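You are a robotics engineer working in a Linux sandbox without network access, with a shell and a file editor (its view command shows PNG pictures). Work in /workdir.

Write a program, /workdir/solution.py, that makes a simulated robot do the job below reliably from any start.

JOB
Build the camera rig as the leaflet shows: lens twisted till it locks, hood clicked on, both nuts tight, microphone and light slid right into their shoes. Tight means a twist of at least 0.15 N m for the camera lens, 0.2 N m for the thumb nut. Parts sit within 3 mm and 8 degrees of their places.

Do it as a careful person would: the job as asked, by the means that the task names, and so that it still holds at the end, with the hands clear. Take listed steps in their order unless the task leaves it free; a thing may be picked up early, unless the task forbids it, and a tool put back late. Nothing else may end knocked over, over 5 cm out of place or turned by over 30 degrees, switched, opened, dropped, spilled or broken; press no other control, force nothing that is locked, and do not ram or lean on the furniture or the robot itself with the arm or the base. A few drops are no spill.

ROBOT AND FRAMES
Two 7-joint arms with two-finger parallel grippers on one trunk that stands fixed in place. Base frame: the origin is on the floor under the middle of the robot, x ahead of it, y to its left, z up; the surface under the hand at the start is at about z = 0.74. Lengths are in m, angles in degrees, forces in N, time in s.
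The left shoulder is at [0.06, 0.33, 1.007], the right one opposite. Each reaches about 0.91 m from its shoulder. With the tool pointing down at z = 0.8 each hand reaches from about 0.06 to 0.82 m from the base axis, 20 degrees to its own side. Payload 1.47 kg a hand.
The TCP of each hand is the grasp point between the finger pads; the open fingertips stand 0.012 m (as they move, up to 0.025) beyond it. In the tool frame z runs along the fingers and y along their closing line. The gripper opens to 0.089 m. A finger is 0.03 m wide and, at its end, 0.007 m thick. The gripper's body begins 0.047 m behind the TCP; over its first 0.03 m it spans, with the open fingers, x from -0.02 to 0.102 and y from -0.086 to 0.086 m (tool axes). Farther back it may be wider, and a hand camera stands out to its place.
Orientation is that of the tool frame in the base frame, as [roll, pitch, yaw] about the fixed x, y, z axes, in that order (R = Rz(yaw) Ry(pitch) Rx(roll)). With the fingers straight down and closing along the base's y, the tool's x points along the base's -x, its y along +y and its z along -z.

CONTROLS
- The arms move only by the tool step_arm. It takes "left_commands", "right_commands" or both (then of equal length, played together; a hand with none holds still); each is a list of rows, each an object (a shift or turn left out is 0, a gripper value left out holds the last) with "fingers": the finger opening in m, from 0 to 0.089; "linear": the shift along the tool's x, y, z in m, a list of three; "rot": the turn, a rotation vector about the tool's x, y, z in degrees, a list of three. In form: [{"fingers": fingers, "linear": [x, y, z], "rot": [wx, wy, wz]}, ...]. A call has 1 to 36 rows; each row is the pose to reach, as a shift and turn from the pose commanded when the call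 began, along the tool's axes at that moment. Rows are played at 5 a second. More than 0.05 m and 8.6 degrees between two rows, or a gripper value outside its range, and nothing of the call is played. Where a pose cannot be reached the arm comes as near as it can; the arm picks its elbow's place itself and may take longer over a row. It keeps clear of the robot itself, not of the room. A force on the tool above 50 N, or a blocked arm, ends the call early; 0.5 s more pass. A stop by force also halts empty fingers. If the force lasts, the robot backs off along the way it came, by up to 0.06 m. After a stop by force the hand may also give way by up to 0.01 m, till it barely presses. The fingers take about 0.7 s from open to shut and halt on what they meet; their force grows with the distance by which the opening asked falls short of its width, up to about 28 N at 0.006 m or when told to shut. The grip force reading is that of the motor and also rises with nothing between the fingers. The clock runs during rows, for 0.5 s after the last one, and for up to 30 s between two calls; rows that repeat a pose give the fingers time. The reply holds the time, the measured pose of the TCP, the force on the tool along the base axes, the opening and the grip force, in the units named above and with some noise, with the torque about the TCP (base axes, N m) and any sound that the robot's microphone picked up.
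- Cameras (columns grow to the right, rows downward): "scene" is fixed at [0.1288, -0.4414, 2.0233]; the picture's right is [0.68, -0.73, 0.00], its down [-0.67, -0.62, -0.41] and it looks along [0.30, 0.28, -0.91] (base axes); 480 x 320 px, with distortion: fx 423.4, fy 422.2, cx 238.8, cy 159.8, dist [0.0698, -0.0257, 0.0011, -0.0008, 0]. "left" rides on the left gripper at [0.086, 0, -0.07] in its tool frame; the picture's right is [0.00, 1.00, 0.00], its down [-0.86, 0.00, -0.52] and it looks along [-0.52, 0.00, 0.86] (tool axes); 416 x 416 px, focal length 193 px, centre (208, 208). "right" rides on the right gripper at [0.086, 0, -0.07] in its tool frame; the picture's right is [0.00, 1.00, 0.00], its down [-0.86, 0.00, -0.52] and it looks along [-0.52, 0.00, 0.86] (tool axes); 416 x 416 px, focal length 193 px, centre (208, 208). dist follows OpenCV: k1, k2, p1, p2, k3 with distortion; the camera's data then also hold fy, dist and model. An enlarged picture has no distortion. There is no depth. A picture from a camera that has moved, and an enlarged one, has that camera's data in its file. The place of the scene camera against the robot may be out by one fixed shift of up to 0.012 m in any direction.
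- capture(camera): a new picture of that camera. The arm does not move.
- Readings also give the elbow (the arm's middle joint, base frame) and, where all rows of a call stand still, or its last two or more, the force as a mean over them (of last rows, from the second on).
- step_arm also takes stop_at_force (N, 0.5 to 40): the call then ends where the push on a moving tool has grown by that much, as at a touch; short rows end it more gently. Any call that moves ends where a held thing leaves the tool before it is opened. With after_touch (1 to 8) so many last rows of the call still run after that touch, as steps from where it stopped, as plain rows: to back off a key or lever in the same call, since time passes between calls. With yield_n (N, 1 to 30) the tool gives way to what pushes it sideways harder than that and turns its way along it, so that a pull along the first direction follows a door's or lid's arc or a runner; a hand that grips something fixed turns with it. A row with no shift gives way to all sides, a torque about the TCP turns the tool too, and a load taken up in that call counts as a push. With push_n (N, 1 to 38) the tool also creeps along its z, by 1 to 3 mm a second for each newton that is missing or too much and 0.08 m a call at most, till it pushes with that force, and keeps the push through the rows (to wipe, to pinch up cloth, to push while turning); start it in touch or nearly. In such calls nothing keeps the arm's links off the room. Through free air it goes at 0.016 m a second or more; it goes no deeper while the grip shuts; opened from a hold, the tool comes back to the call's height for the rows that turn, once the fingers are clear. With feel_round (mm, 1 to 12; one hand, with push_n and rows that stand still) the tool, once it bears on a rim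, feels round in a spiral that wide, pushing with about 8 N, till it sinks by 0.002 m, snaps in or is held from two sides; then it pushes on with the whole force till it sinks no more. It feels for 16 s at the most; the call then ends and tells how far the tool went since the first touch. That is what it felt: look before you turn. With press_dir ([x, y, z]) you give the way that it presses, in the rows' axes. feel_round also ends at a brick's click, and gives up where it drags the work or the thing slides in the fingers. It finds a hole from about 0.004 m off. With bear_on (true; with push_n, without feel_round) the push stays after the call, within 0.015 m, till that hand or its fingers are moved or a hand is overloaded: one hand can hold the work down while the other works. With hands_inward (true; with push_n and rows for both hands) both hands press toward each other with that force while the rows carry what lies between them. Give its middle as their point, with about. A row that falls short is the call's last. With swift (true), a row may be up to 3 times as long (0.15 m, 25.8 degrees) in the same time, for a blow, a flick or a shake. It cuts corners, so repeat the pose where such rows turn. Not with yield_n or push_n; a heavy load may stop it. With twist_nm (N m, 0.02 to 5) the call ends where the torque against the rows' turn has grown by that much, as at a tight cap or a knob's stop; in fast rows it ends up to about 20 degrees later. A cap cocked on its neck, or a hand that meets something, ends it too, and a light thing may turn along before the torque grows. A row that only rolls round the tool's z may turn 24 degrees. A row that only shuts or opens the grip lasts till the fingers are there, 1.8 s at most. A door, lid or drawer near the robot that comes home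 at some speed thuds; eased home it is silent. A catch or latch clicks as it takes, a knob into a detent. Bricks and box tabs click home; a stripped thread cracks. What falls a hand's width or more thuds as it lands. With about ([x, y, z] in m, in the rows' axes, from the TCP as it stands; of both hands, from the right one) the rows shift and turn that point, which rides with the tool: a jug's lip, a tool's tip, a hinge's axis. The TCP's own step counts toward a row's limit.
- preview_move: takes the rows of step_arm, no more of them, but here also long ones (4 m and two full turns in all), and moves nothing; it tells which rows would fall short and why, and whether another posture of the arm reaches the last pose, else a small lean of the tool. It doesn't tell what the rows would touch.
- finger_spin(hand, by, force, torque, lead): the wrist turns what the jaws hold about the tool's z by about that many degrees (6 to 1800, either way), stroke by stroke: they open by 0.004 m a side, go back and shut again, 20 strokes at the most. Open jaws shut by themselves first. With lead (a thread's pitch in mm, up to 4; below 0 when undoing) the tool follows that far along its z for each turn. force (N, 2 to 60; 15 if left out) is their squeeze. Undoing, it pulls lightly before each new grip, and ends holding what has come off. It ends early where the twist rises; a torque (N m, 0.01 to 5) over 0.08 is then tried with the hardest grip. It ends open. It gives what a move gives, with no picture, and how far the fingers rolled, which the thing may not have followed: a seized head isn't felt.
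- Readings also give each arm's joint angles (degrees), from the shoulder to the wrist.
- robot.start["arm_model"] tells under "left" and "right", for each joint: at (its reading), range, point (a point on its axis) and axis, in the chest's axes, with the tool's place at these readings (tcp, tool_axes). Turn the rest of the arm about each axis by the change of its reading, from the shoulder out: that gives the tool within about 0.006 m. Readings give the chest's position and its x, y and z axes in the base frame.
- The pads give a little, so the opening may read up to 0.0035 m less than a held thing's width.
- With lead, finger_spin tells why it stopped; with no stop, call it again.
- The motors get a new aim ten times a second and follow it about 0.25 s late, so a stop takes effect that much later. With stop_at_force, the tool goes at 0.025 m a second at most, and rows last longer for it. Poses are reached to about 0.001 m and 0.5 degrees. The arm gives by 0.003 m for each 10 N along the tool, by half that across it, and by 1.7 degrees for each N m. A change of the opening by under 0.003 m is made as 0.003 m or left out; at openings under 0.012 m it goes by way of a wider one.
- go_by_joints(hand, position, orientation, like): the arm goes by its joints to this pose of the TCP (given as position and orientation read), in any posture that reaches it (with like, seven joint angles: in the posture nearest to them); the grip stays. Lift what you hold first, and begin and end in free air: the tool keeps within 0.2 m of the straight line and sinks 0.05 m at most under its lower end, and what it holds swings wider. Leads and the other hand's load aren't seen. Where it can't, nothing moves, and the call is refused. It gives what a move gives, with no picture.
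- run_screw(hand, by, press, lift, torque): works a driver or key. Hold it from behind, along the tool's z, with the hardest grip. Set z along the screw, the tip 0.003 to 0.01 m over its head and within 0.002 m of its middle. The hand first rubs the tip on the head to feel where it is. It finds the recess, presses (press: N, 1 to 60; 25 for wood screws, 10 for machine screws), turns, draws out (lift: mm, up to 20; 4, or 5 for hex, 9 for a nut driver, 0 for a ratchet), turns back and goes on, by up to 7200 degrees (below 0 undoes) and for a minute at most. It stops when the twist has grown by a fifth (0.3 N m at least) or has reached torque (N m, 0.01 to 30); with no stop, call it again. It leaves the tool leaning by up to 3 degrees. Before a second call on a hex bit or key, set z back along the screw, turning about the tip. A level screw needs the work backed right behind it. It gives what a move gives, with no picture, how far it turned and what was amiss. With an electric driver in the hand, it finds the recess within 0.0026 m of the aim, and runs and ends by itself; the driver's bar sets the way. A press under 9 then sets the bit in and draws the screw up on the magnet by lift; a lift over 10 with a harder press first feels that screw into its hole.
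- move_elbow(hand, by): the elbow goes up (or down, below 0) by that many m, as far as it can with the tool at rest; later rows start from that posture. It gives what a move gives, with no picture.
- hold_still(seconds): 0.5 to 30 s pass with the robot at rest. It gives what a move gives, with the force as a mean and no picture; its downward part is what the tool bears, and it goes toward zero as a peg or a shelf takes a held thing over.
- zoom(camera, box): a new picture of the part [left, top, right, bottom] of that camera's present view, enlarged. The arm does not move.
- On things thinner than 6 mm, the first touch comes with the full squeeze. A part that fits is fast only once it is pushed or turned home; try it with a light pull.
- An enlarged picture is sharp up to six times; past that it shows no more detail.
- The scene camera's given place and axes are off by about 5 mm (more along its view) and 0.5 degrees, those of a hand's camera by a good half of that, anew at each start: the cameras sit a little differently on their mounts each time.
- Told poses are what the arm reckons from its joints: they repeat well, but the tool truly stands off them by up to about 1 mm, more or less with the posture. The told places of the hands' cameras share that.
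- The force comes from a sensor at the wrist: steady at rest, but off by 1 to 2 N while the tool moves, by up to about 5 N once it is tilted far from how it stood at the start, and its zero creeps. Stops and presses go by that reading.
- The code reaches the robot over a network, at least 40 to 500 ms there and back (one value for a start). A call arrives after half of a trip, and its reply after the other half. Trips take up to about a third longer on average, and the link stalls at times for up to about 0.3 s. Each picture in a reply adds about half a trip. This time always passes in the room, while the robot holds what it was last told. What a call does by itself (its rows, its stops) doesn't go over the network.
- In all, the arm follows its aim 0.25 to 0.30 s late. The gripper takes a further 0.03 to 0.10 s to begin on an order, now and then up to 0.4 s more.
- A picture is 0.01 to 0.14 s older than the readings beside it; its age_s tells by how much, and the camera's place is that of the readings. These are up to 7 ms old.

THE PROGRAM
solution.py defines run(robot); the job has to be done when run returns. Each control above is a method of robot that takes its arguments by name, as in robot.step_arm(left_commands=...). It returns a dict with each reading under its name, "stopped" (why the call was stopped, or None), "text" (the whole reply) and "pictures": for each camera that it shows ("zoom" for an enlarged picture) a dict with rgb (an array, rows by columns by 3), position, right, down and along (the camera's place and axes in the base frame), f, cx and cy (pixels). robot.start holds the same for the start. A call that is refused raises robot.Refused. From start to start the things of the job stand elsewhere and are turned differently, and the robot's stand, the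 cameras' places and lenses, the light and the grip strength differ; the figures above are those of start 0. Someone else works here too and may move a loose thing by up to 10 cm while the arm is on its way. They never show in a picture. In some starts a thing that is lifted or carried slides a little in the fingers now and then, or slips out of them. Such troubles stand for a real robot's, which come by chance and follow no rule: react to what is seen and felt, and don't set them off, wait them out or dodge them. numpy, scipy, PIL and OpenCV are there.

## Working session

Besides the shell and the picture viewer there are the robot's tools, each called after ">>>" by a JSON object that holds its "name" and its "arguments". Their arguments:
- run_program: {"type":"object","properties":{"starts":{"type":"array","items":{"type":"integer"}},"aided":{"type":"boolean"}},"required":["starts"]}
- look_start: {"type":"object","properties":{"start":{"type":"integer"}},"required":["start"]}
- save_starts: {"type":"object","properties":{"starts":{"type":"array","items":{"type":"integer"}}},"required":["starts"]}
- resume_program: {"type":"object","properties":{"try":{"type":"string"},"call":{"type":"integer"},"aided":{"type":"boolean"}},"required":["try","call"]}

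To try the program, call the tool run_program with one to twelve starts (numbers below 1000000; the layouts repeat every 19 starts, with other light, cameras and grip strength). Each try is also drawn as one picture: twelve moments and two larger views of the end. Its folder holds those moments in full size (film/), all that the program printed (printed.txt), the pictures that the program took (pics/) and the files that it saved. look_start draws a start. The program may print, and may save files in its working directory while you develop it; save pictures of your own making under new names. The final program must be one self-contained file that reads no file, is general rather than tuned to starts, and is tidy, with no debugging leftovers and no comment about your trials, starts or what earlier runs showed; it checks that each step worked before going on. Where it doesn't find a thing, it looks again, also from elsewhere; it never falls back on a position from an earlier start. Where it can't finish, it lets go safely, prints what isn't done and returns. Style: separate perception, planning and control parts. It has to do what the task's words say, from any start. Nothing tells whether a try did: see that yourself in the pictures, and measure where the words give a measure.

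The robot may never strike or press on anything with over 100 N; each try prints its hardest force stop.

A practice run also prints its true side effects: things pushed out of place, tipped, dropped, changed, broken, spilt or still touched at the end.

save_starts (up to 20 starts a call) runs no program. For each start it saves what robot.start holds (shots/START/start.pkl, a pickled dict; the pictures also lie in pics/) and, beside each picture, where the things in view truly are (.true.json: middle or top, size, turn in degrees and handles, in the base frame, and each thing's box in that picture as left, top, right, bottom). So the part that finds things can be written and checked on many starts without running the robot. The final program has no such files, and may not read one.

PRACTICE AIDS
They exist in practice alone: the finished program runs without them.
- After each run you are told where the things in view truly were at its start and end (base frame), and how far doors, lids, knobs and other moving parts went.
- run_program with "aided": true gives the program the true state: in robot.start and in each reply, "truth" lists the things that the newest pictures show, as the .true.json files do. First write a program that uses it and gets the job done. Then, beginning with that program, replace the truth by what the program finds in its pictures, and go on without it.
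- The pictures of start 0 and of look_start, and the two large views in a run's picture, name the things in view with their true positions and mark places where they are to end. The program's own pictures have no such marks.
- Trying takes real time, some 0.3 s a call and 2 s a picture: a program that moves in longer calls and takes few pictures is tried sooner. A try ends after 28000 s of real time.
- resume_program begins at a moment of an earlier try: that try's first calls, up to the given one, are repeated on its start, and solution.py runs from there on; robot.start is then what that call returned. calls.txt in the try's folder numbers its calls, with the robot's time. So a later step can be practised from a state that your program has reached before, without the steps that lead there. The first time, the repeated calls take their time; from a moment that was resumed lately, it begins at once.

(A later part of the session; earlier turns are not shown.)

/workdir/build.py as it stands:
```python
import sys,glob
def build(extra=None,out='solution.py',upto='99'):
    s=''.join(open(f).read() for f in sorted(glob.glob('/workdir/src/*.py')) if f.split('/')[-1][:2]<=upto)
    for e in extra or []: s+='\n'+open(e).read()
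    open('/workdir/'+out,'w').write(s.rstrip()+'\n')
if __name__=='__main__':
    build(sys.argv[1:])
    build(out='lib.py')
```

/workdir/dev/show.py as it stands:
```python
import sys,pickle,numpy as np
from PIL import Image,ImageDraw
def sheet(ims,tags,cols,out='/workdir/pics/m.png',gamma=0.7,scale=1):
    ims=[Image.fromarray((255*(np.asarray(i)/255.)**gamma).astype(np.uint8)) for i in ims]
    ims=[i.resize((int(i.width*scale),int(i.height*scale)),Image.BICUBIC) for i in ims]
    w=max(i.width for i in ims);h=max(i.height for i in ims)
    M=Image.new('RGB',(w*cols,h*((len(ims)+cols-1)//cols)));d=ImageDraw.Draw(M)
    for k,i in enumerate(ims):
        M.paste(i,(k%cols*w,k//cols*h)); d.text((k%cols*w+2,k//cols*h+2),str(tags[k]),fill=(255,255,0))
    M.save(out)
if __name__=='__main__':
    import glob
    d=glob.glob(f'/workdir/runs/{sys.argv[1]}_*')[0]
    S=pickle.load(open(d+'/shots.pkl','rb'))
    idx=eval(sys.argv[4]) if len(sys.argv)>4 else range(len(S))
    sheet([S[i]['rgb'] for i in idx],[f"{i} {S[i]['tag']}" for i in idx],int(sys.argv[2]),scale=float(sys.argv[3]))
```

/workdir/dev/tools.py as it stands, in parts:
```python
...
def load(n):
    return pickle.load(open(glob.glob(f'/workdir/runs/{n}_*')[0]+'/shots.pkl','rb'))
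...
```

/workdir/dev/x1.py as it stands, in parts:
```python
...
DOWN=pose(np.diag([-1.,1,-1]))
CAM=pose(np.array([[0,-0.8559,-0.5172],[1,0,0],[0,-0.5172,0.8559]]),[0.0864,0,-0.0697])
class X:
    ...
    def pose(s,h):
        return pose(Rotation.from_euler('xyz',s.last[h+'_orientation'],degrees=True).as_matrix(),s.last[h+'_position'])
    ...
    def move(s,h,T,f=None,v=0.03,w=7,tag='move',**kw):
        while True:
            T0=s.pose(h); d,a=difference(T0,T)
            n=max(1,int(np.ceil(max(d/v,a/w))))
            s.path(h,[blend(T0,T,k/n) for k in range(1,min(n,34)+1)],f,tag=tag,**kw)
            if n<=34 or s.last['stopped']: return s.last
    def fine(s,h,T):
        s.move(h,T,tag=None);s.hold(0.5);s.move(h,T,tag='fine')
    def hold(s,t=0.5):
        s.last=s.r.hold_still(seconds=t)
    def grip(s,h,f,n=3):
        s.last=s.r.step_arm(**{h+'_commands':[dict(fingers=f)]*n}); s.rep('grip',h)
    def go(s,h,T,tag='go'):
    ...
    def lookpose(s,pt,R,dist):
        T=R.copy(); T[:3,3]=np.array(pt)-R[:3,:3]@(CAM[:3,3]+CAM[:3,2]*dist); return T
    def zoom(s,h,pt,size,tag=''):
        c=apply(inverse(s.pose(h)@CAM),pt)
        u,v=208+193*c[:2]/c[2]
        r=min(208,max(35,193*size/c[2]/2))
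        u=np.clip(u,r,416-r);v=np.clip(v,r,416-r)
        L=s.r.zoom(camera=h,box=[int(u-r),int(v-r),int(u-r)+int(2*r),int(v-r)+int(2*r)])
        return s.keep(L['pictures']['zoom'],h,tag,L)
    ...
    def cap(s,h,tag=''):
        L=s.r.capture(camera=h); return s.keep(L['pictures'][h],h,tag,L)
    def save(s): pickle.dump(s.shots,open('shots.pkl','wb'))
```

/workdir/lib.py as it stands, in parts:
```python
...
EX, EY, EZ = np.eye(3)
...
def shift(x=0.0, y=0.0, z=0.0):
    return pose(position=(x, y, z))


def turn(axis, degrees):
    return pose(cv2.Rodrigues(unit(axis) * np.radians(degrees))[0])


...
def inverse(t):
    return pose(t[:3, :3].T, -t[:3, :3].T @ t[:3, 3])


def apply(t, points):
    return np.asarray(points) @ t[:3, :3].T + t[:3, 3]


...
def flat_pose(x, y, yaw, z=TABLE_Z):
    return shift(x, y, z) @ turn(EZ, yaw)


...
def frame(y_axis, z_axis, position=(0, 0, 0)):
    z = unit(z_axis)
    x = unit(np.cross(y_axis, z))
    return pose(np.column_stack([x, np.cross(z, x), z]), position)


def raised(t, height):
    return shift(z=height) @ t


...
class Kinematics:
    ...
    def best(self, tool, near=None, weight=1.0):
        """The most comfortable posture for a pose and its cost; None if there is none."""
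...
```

View /workdir/pics/m.png

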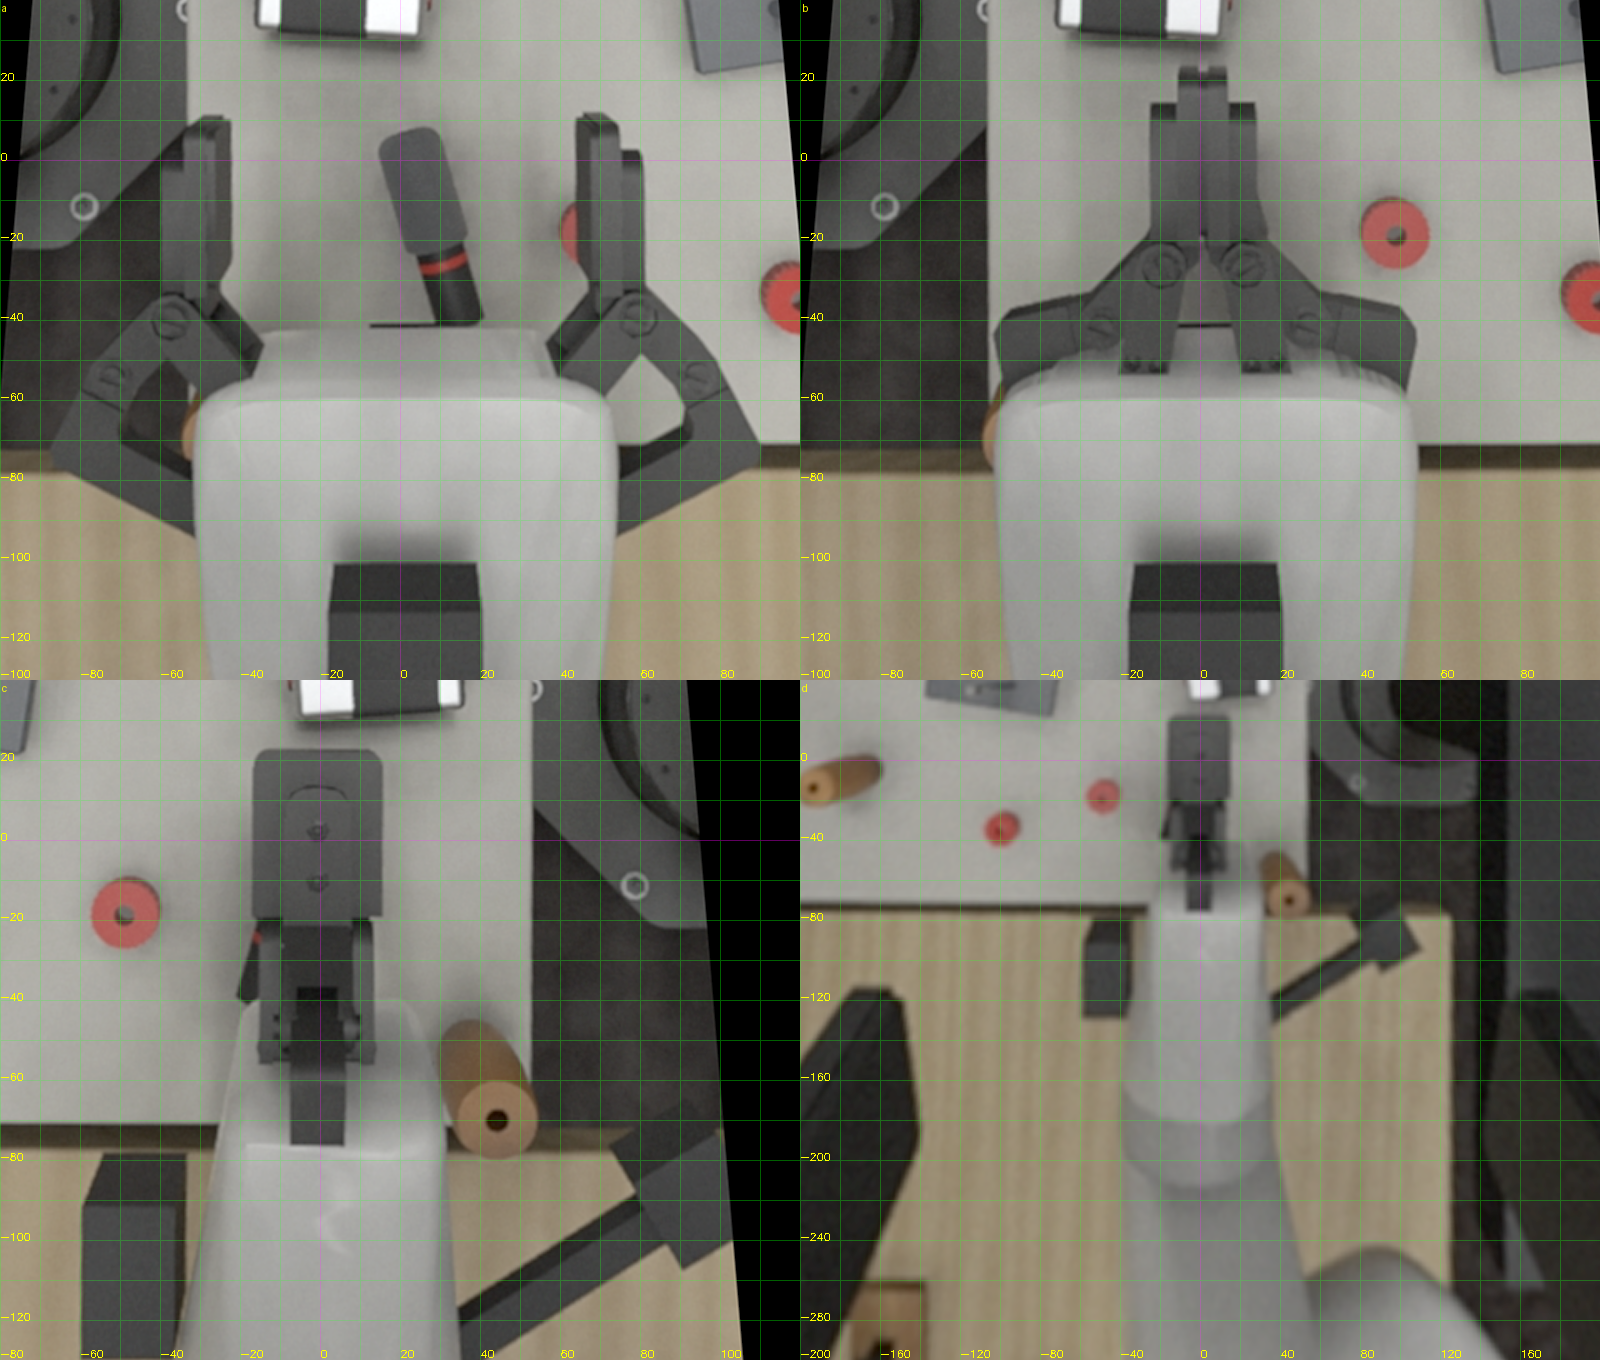

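```bash
cd /workdir; cat >> dev/x1.py <<'EOF'
import warnings; warnings.simplefilter('ignore')
def tip(g): return 0.012+np.sqrt(0.055**2-(0.035465-(0.0888-g)/2)**2)-0.042039
def tru(robot,name,k=0):
    t=[t for t in robot.start['truth'] if t['name']==name][k]
    return flat_pose(t['centre'][0],t['centre'][1],t['yaw'],t['foot_top_z'][0])
EOF
cat > dev/e2.py <<'EOF'
def run(robot):
    x=X(robot)
    # name, local grasp xy, closing yaw(local, 0: along y), width, tip height above foot, hand
    items=[('video camera',(0,0),0,0.068,0.015,'right'),('camera lens',(0,0),90,0.054,0.018,'right'),('lens hood',(0,0),45,0.058,0.004,'right'),
           ('battery pack',(0,0),0,0.022,0.03,'right'),('video light',(0,0),90,0.07,0.035,'right'),('amber filter',(0,0),0,0.003,0.048,'right'),('top bar',(0,0),0,0.05,-0.004,'right'),
           ('shotgun microphone',(0,0),90,0.026,0.016,'right'),('thumb nut',(0,0),0,0.027,0.003,'right')]
    V=frame([0,0,1],[0,-1,0])
    if V[0,0]>0: V=V@turn(EZ,180)
    P=np.array([0.45,-0.18,0.97])
    x.go('left',shift(0.4,0.35,1.1)@turn(EZ,60)@DOWN,None)
    for name,xy,cy,w,th,h in items:
        O=tru(robot,name,1 if name=='thumb nut' else 0)
        c=[]
        for f in (0,180):
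            G=O@shift(xy[0],xy[1],th+tip(w))@turn(EZ,cy+f)@DOWN
            c.append((x.K[h].best(G)[1],f,G))
        G=min(c,key=lambda a:a[0])[2]
        if name in('shotgun microphone','thumb nut'):
            x.go('left',shift(0.4,0.35,1.1)@turn(EZ,60)@DOWN,None)
        x.go(h,raised(G,0.2),None); x.move(h,raised(G,0.06),f=min(0.089,w+0.02),tag=None); x.move(h,G,tag=None,v=0.015,stop_at_force=6)
        x.hold(); f0=np.array(x.last[h+'_mean force'])
        x.grip(h,0.0,1)
        x.move(h,raised(G,0.15),tag=None,v=0.02)
        x.hold(1); print(name,'weight',np.array(x.last[h+'_mean force'])-f0, x.last[h+'_finger_gap'])
        x.zoom(h,apply(x.pose(h),[0,0,0.03]),0.14,name+' own')
        for k,yaw in enumerate((90,135,180)):
            T=shift(*P)@turn(EZ,yaw)@DOWN
            (x.move if k else x.go)(h,T,tag=None)
            if k==0: x.go('left',x.lookpose(P-[0,0,0.03],turn(EX,-8)@V,0.28),None)
            x.hold()
            x.zoom('left',P-[0,0,0.03],0.14 if name in('top bar','video camera') else 0.1,name)
        if name=='top bar': x.go('left',shift(0.4,0.35,1.1)@turn(EZ,60)@DOWN,None)
        else: x.move('left',shift(0,0.1,0)@x.pose('left'),tag=None)
        if name in('shotgun microphone','thumb nut'):
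            x.go('left',shift(0.4,0.35,1.1)@turn(EZ,60)@DOWN,None)
        x.go(h,raised(G,0.15),None); x.fine(h,raised(G,0.03)); x.move(h,raised(G,-0.003),v=0.004,stop_at_force=4,tag='down'); x.last=robot.step_arm(**{h+'_commands':[dict(fingers=min(0.089,w+0.02))]})
        x.move(h,raised(G,0.2),tag=None)
    # push the base by its post
    B=tru(robot,'rig base')
    G=B@shift(0.11,0.012,0.004+tip(0)-0.05)@shift(0,0,0.05)@turn(EZ,0)@DOWN
    G=B@shift(0.0,-0.085,0.003+tip(0))@turn(EZ,180)@DOWN
    x.go('right',raised(G,0.2),None);x.move('right',raised(G,0.1),f=0.0,tag=None); x.move('right',G,v=0.01)
    for k in range(4):
        x.move('right',pose(position=B[:3,1]*(0.028+0.003*k))@G,v=0.004,stop_at_force=15,tag='push')
    x.move('right',raised(G,0.2),tag=None)
    x.cap('right')
    x.save()
EOF
python3 build.py dev/x1.py dev/e2.py
```

```text
(no output)
```

>>> {"name": "run_program", "arguments": {"starts": [0], "aided": true}}

```text
start 0: the program ran to its end; ended at 445 s after 248 calls; force stops 0; side effects: none; picture: runs/008_start0/film.png
truly, at the start (base frame, m): rig base middle [0.572, -0.14, 0.793], turned -99.0 degrees; video camera middle [0.4, -0.078, 0.765], turned -86.0 degrees; battery pack middle [0.446, -0.419, 0.765], turned 166.0 degrees; top bar middle [0.732, -0.218, 0.762], turned -79.0 degrees; wooden grip middle [0.694, 0.041, 0.777], turned -29.0 degrees; wooden grip middle [0.355, 0.119, 0.777], turned -145.0 degrees; shotgun microphone middle [0.431, 0.054, 0.758], turned -16.0 degrees; video light middle [0.49, -0.338, 0.77], turned -176.0 degrees; amber filter middle [0.605, -0.397, 0.774], turned -74.0 degrees; camera lens middle [0.429, -0.186, 0.764], turned -81.0 degrees; lens hood middle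 [0.396, -0.28, 0.751], turned -34.0 degrees; thumb nut middle [0.58, 0.087, 0.747], turned -43.0 degrees; thumb nut middle [0.497, 0.06, 0.747], turned 124.0 degrees; large sail middle [0.455, -0.508, 0.784], turned -90.0 degrees; filter block middle [0.604, -0.397, 0.749], turned -74.0 degrees; large sail middle [0.455, -0.563, 0.784], turned -90.0 degrees
truly, at the end (base frame, m): rig base middle [0.589, -0.143, 0.793], turned -99.0 degrees; video camera middle [0.401, -0.078, 0.765], turned -86.0 degrees; battery pack middle [0.446, -0.419, 0.765], turned 166.0 degrees; top bar middle [0.733, -0.217, 0.762], turned -79.0 degrees; wooden grip middle [0.694, 0.041, 0.777], turned -29.0 degrees; wooden grip middle [0.355, 0.119, 0.777], turned -145.0 degrees; shotgun microphone middle [0.431, 0.056, 0.758], turned -16.0 degrees; video light middle [0.491, -0.338, 0.77], turned -176.0 degrees; amber filter middle [0.606, -0.397, 0.774], turned -74.0 degrees; camera lens middle [0.43, -0.185, 0.764], turned -81.0 degrees; lens hood middle [0.396, -0.28, 0.751], turned -34.0 degrees; thumb nut middle [0.58, 0.087, 0.747], turned -43.0 degrees; thumb nut middle [0.497, 0.061, 0.747], turned 125.0 degrees; bar rest middle [0.732, -0.218, 0.747], turned -79.0 degrees; filter block middle [0.606, -0.397, 0.749], turned -74.0 degrees; large sail middle [0.455, -0.508, 0.784], turned -90.0 degrees
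ht t 331.9 [0.4304 0.0538 0.7812]  F [-0.2, 0.1, 0.1] [0.0, -0.03, 0.0] gap 0.0255 27.7  
shotgun microphone weight [ 0.14 -0.37 -0.33] 0.0255
fine right t 367.1 [0.4311 0.0538 0.8103] err [ 0.1 -0.2 -0.5] [ 0.1 -0.2  0.3] F [-0.2, -0.1, -0.5] [0.01, -0.04, 0.0] gap 0.0255 28.6  
down right t 369.8 [0.431  0.055  0.7811] err [0.  1.  3.3] [-0.1 -0.1  0.1] F [-0.2, 0.5, 0.5] [-0.07, -0.03, 0.01] gap 0.0255 27.6 stopped in row 10 (right hand): the force on the tool changed by as much as was asked; the commanded pose now lies on the row's line, as far along as the tool got ["stopped in row 10 (right hand): the force on the tool changed by as much as was asked; the commanded pose now lies on the row's line, as far along as the tool got"]
grip right t 383.9 [0.4973 0.0601 0.7682]  F [-0.6, 0.5, 0.0] [-0.08, -0.09, 0.01] gap 0.0269 27.6  
thumb nut weight [ 0.31 -0.26  0.01] 0.0269
fine right t 420.8 [0.4974 0.0596 0.7983] err [ 0.4 -0.4  0.5] [ 0.1 -0.1  0. ] F [-0.3, -0.2, -0.3] [0.02, -0.05, 0.0] gap 0.0269 28.3  
down right t 423.5 [0.4973 0.0604 0.7679] err [0.3 0.4 3.1] [-0.3  0.2 -0. ] F [0.0, 0.2, 0.5] [-0.02, -0.02, 0.01] gap 0.0269 28.1 stopped in row 10 (right hand): the force on the tool changed by as much as was asked; the commanded pose now lies on the row's line, as far along as the tool got ["stopped in row 10 (right hand): the force on the tool changed by as much as was asked; the commanded pose now lies on the row's line, as far along as the tool got"]
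move right t 436.4 [ 0.4882 -0.1272  0.7673] err [ 0.2 -0.5  0.1] [ 0.1  0.2 -0.3] F [-0.5, -0.1, -0.2] [0.01, -0.07, 0.0] gap 0.0 22.7  
push right t 438.7 [ 0.5122 -0.1298  0.7665] err [-3.5  1.3 -0.7] [-0.3  0.1  0.4] F [-5.6, 1.4, 0.9] [-0.06, 0.05, 0.01] gap 0.0 22.6  
push right t 440.0 [ 0.5197 -0.1313  0.7672] err [ 1.   0.3 -0. ] [ 0.3  0.2 -0.1] F [-5.0, 0.9, 0.4] [0.07, -0.03, 0.02] gap 0.0 22.5  
push right t 441.1 [ 0.5207 -0.1317  0.7675] err [-0.9  0.3  0.3] [-0.1 -0.3 -0.1] F [-5.2, 1.5, 0.5] [0.0, 0.02, 0.03] gap 0.0 22.4  
push right t 442.3 [ 0.5219 -0.1319  0.767 ] err [-2.7  0.6 -0.2] [-0.1  0.2  0.2] F [-0.5, 0.3, 0.1] [-0.04, -0.07, 0.01] gap 0.0 23.2 stopped in row 2 (right hand): the force on the tool changed by as much as was asked; the commanded pose now lies on the row's line, as far along as the tool got ["stopped in row 2 (right hand): the force on the tool changed by as much as was asked; the commanded pose now lies on the row's line, as far along as the tool got"]
```

```bash
cd /workdir; cat runs/008*/printed.txt | grep -v ^fine| cut -c1-260; python3 dev/show.py 008 6 0.7
```

```text
grip right t 16.7 [ 0.3998 -0.0786  0.7738]  F [-1.3, -0.4, 0.8] [-0.01, -0.1, 0.0] gap 0.0681 28.1  
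video camera weight [-0.39 -0.5  -3.81] 0.0681
down right t 50.1 [ 0.4003 -0.0778  0.7738] err [0.3 0.2 2.9] [-0.3 -0.3 -0.1] F [-0.6, -0.1, -1.6] [-0.08, -0.02, -0.02] gap 0.0681 27.6 stopped in row 10 (right hand): the force on the tool changed by as much as was asked; the commanded pose now lies on the 
grip right t 64.6 [ 0.4284 -0.1862  0.7798]  F [-0.3, 0.1, 0.4] [-0.01, -0.04, 0.0] gap 0.0541 27.4  
camera lens weight [ 0.26  0.19 -1.53] 0.0541
down right t 93.3 [ 0.4294 -0.1858  0.7799] err [0.4 0.2 3. ] [ 0.2  0.1 -0. ] F [-0.3, 0.0, 0.3] [-0.06, -0.01, -0.01] gap 0.0541 27.3 stopped in row 10 (right hand): the force on the tool changed by as much as was asked; the commanded pose now lies on the ro
grip right t 107.0 [ 0.3961 -0.2803  0.7653]  F [-0.5, 0.0, 0.4] [-0.01, -0.06, 0.0] gap 0.0559 27.5  
lens hood weight [-0.44 -0.18 -0.49] 0.0559
down right t 136.8 [ 0.3961 -0.2802  0.7655] err [ 0.1 -0.2  3.3] [ 0.1  0.1 -0.1] F [-0.3, 0.2, 1.0] [-0.07, -0.03, 0.0] gap 0.0559 28.5 stopped in row 10 (right hand): the force on the tool changed by as much as was asked; the commanded pose now lies on the 
grip right t 151.1 [ 0.446  -0.4192  0.7952]  F [0.0, -0.1, 0.2] [-0.03, -0.01, 0.0] gap 0.0221 28.2  
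battery pack weight [-0.25  0.14 -1.98] 0.0221
down right t 182.2 [ 0.4461 -0.4193  0.7953] err [ 0.1 -0.3  3.4] [ 0.  -0.   0.1] F [-0.1, -0.2, 0.4] [-0.04, -0.03, 0.01] gap 0.0221 27.3 stopped in row 10 (right hand): the force on the tool changed by as much as was asked; the commanded pose now lies on th
grip right t 196.4 [ 0.4895 -0.3382  0.7933]  F [0.1, -0.2, 0.6] [0.04, 0.02, 0.0] gap 0.0699 27.5  
video light weight [-0.2  -0.05 -1.22] 0.0699
down right t 226.1 [ 0.4904 -0.3378  0.7932] err [0.4 0.2 2.8] [-0.   0.   0.3] F [-0.3, 0.0, 0.4] [0.0, -0.04, -0.01] gap 0.0699 28.1 stopped in row 10 (right hand): the force on the tool changed by as much as was asked; the commanded pose now lies on the row
grip right t 238.9 [ 0.6053 -0.3967  0.8168]  F [-0.8, 0.0, 0.4] [-0.02, -0.06, 0.0] gap 0.0032 25.5  
amber filter weight [-0.28  0.08 -0.25] 0.0032
down right t 266.0 [ 0.6057 -0.3974  0.817 ] err [ 0.7 -0.4  3.5] [-0.1  0.1 -0. ] F [-0.5, -0.1, 0.7] [-0.02, -0.05, -0.01] gap 0.0032 25.0 stopped in row 10 (right hand): the force on the tool changed by as much as was asked; the commanded pose now lies on t
grip right t 281.5 [ 0.732  -0.2184  0.7734]  F [-0.3, 0.0, 0.0] [0.0, -0.07, 0.01] gap 0.0499 27.4  
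top bar weight [ 0.18  0.14 -2.8 ] 0.0499
down right t 317.4 [ 0.7322 -0.2178  0.774 ] err [0.2 0.2 4.4] [ 0.1 -0.3 -0.2] F [-0.1, -0.3, -1.9] [0.09, 0.01, 0.0] gap 0.0499 28.2 stopped in row 10 (right hand): the force on the tool changed by as much as was asked; the commanded pose now lies on the row
grip right t 331.9 [0.4304 0.0538 0.7812]  F [-0.2, 0.1, 0.1] [0.0, -0.03, 0.0] gap 0.0255 27.7  
shotgun microphone weight [ 0.14 -0.37 -0.33] 0.0255
down right t 369.8 [0.431  0.055  0.7811] err [0.  1.  3.3] [-0.1 -0.1  0.1] F [-0.2, 0.5, 0.5] [-0.07, -0.03, 0.01] gap 0.0255 27.6 stopped in row 10 (right hand): the force on the tool changed by as much as was asked; the commanded pose now lies on the row's
grip right t 383.9 [0.4973 0.0601 0.7682]  F [-0.6, 0.5, 0.0] [-0.08, -0.09, 0.01] gap 0.0269 27.6  
thumb nut weight [ 0.31 -0.26  0.01] 0.0269
down right t 423.5 [0.4973 0.0604 0.7679] err [0.3 0.4 3.1] [-0.3  0.2 -0. ] F [0.0, 0.2, 0.5] [-0.02, -0.02, 0.01] gap 0.0269 28.1 stopped in row 10 (right hand): the force on the tool changed by as much as was asked; the commanded pose now lies on the row's 
move right t 436.4 [ 0.4882 -0.1272  0.7673] err [ 0.2 -0.5  0.1] [ 0.1  0.2 -0.3] F [-0.5, -0.1, -0.2] [0.01, -0.07, 0.0] gap 0.0 22.7  
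push right t 438.7 [ 0.5122 -0.1298  0.7665] err [-3.5  1.3 -0.7] [-0.3  0.1  0.4] F [-5.6, 1.4, 0.9] [-0.06, 0.05, 0.01] gap 0.0 22.6  
push right t 440.0 [ 0.5197 -0.1313  0.7672] err [ 1.   0.3 -0. ] [ 0.3  0.2 -0.1] F [-5.0, 0.9, 0.4] [0.07, -0.03, 0.02] gap 0.0 22.5  
push right t 441.1 [ 0.5207 -0.1317  0.7675] err [-0.9  0.3  0.3] [-0.1 -0.3 -0.1] F [-5.2, 1.5, 0.5] [0.0, 0.02, 0.03] gap 0.0 22.4  
push right t 442.3 [ 0.5219 -0.1319  0.767 ] err [-2.7  0.6 -0.2] [-0.1  0.2  0.2] F [-0.5, 0.3, 0.1] [-0.04, -0.07, 0.01] gap 0.0 23.2 stopped in row 2 (right hand): the force on the tool changed by as much as was asked; the commanded pose now lies on the row
```

View /workdir/pics/m.png

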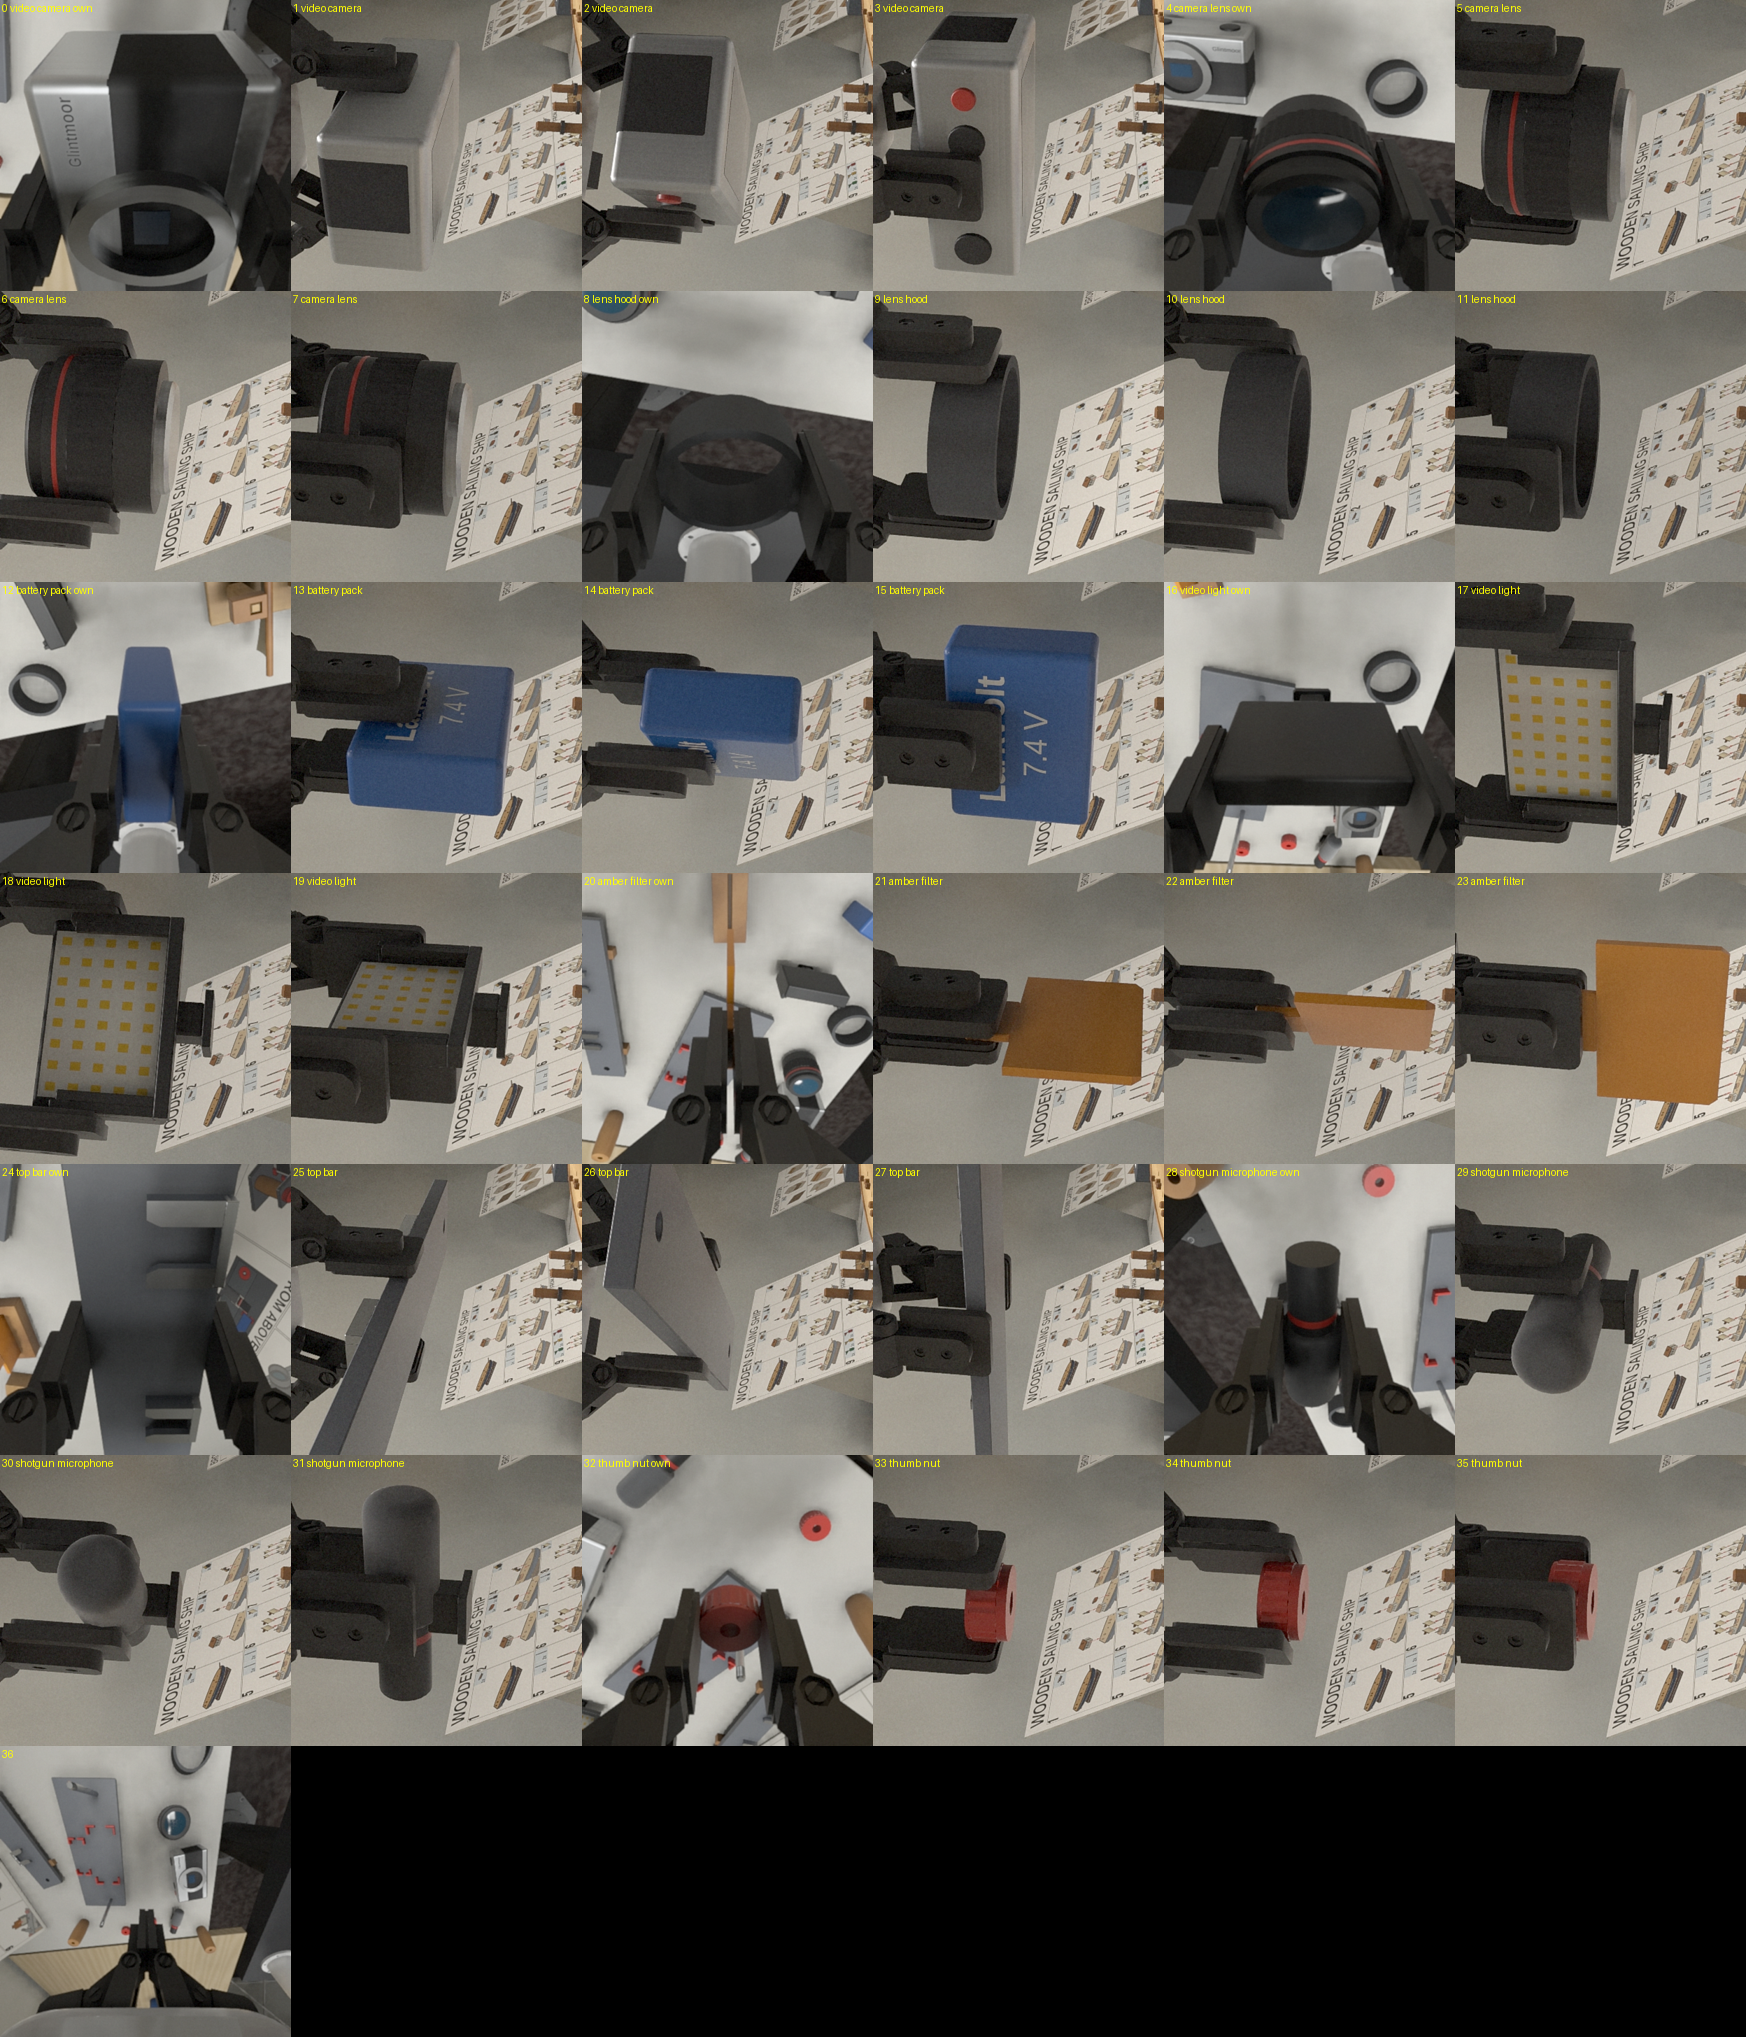

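```bash
cd /workdir; cat > dev/e3.py <<'EOF'
def run(robot):
    x=X(robot)
    x.go('left',shift(0.35,0.4,1.1)@turn(EZ,60)@DOWN,None)
    B=tru(robot,'rig base'); Bar=tru(robot,'top bar')
    P=lambda n,z,k=0: apply(tru(robot,n,k),[0,0,z])
    groups=[[('base',apply(B,[0,0,0.01]),0.3),('base',apply(B,[0.05,0,0.01]),0.12),('base',apply(B,[-0.05,0,0.01]),0.12),('base',apply(B,[0.11,-0.02,0.06]),0.13),('base',apply(B,[-0.11,-0.02,0.06]),0.13)],
      [('bar',apply(Bar,[0,0,0.01]),0.28),('bar',apply(Bar,[0.05,0,0.01]),0.06),('bar',apply(Bar,[-0.05,0,0.01]),0.06),('bar',apply(Bar,[0.11,0,0.01]),0.08),('bar',apply(Bar,[-0.11,0,0.01]),0.08)],
      [('camera',P('video camera',0.03),0.15),('lens',P('camera lens',0.024),0.085),('hood',P('lens hood',0.011),0.085)],
      [('battery',P('battery pack',0.025),0.1),('light',P('video light',0.03),0.1),('filter',P('amber filter',0.025),0.11)],
      [('mic',P('shotgun microphone',0.02),0.1),('nut',P('thumb nut',0.007,1),0.05),('grip',P('wooden grip',0.037,1),0.1)]]
    for g in groups:
        c=np.mean([a[1] for a in g],0)
        for yaw,tilt,d in [(0,0,.27),(-60,-25,.26),(-120,0,.27),(180,20,.29),(120,0,.27),(60,-25,.26),(0,-25,.26),(-90,31,.31)]:
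            T=x.lookpose(c,turn(EZ,yaw)@turn(EY,tilt)@DOWN,d)
            T[2,3]=max(T[2,3],0.915)
            if not x.go('right',T,None): continue
            x.hold()
            for n,p,s in g:
                cc=apply(inverse(x.pose('right')@CAM),p)
                if cc[2]>0 and np.abs(cc[:2]/cc[2]).max()<0.9: x.zoom('right',p,s,n)
    x.go('right',shift(0.35,-0.1,0.95)@turn(EZ,-90)@DOWN,None)
    for gp in (0.089,0.07,0.05,0.03,0.012):
        x.last=robot.step_arm(right_commands=[dict(fingers=gp)]); x.hold()
        for sgn in (-1,1): x.zoom('right',apply(x.pose('right'),[0,sgn*gp/2,0.005]),0.06,'finger')
    x.save()
EOF
python3 build.py dev/x1.py dev/e3.py
```

```text
(no output)
```

>>> {"name": "run_program", "arguments": {"starts": [0], "aided": true}}

```text
start 0: the program ran to its end; ended at 195 s after 240 calls; force stops 0; side effects: none; picture: runs/009_start0/film.png
truly, at the start (base frame, m): rig base middle [0.572, -0.14, 0.793], turned -99.0 degrees; video camera middle [0.4, -0.078, 0.765], turned -86.0 degrees; battery pack middle [0.446, -0.419, 0.765], turned 166.0 degrees; top bar middle [0.732, -0.218, 0.762], turned -79.0 degrees; wooden grip middle [0.694, 0.041, 0.777], turned -29.0 degrees; wooden grip middle [0.355, 0.119, 0.777], turned -145.0 degrees; shotgun microphone middle [0.431, 0.054, 0.758], turned -16.0 degrees; video light middle [0.49, -0.338, 0.77], turned -176.0 degrees; amber filter middle [0.605, -0.397, 0.774], turned -74.0 degrees; camera lens middle [0.429, -0.186, 0.764], turned -81.0 degrees; lens hood middle [0.396, -0.28, 0.751], turned -34.0 degrees; thumb nut middle [0.58, 0.087, 0.747], turned -43.0 degrees; thumb nut middle [0.497, 0.06, 0.747], turned 124.0 degrees; large sail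 middle [0.455, -0.508, 0.784], turned -90.0 degrees; filter block middle [0.604, -0.397, 0.749], turned -74.0 degrees; large sail middle [0.455, -0.563, 0.784], turned -90.0 degrees
truly, at the end (base frame, m): rig base middle [0.572, -0.14, 0.793], turned -99.0 degrees; video camera middle [0.4, -0.078, 0.765], turned -86.0 degrees; battery pack middle [0.446, -0.419, 0.765], turned 166.0 degrees; top bar middle [0.732, -0.218, 0.762], turned -79.0 degrees; wooden grip middle [0.694, 0.041, 0.777], turned -29.0 degrees; wooden grip middle [0.355, 0.119, 0.777], turned -145.0 degrees; shotgun microphone middle [0.431, 0.054, 0.758], turned -16.0 degrees; video light middle [0.49, -0.338, 0.77], turned -176.0 degrees; amber filter middle [0.605, -0.397, 0.774], turned -74.0 degrees; camera lens middle [0.429, -0.186, 0.764], turned -81.0 degrees; lens hood middle [0.396, -0.28, 0.751], turned -34.0 degrees; thumb nut middle [0.58, 0.087, 0.747], turned -43.0 degrees; thumb nut middle [0.497, 0.06, 0.747], turned 124.0 degrees; filter block middle [0.604, -0.397, 0.749], turned -74.0 degrees; pop filter middle [0.67, 0.505, 0.802], turned -90.0 degrees; large sail middle [0.455, -0.508, 0.784], turned -90.0 degrees
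no ik right [ 0.7586 -0.1719  0.9254]
no ik right [ 0.7586 -0.2641  0.9254]
```

```bash
cd /workdir; python3 - <<'EOF'
exec(open('dev/tools.py').read())
S=load('009')
import collections
d=collections.defaultdict(list)
for i,s in enumerate(S): d[s['tag']].append(i)
print(dict(d))
idx=d['bar'][:15]+d['base'][28:35]+d['finger'][:2]
sheet([S[i]['rgb'] for i in idx],idx,6,scale=0.7)
EOF
```

```text
{'base': [0, 1, 2, 3, 4, 5, 6, 7, 8, 9, 10, 11, 12, 13, 14, 15, 16, 17, 18, 19, 20, 21, 22, 23, 24, 25, 26, 27, 28, 29, 30, 31, 32, 33, 34, 35, 36, 37, 38, 39], 'bar': [40, 41, 42, 43, 44, 45, 46, 47, 48, 49, 50, 51, 52, 53, 54, 55, 56, 57, 58, 59, 60, 61, 62, 63, 64, 65, 66, 67, 68, 69], 'camera': [70, 73, 76, 79, 82, 85, 88, 91], 'lens': [71, 74, 77, 80, 83, 86, 89, 92], 'hood': [72, 75, 78, 81, 84, 87, 90, 93], 'battery': [94, 97, 100, 103, 106, 109, 112, 115], 'light': [95, 98, 101, 104, 107, 110, 113, 116], 'filter': [96, 99, 102, 105, 108, 111, 114, 117], 'mic': [118, 121, 124, 127, 130, 133, 136, 139], 'nut': [119, 122, 125, 128, 131, 134, 137, 140], 'grip': [120, 123, 126, 129, 132, 135, 138, 141], 'finger': [142, 143, 144, 145, 146, 147, 148, 149, 150, 151]}
```

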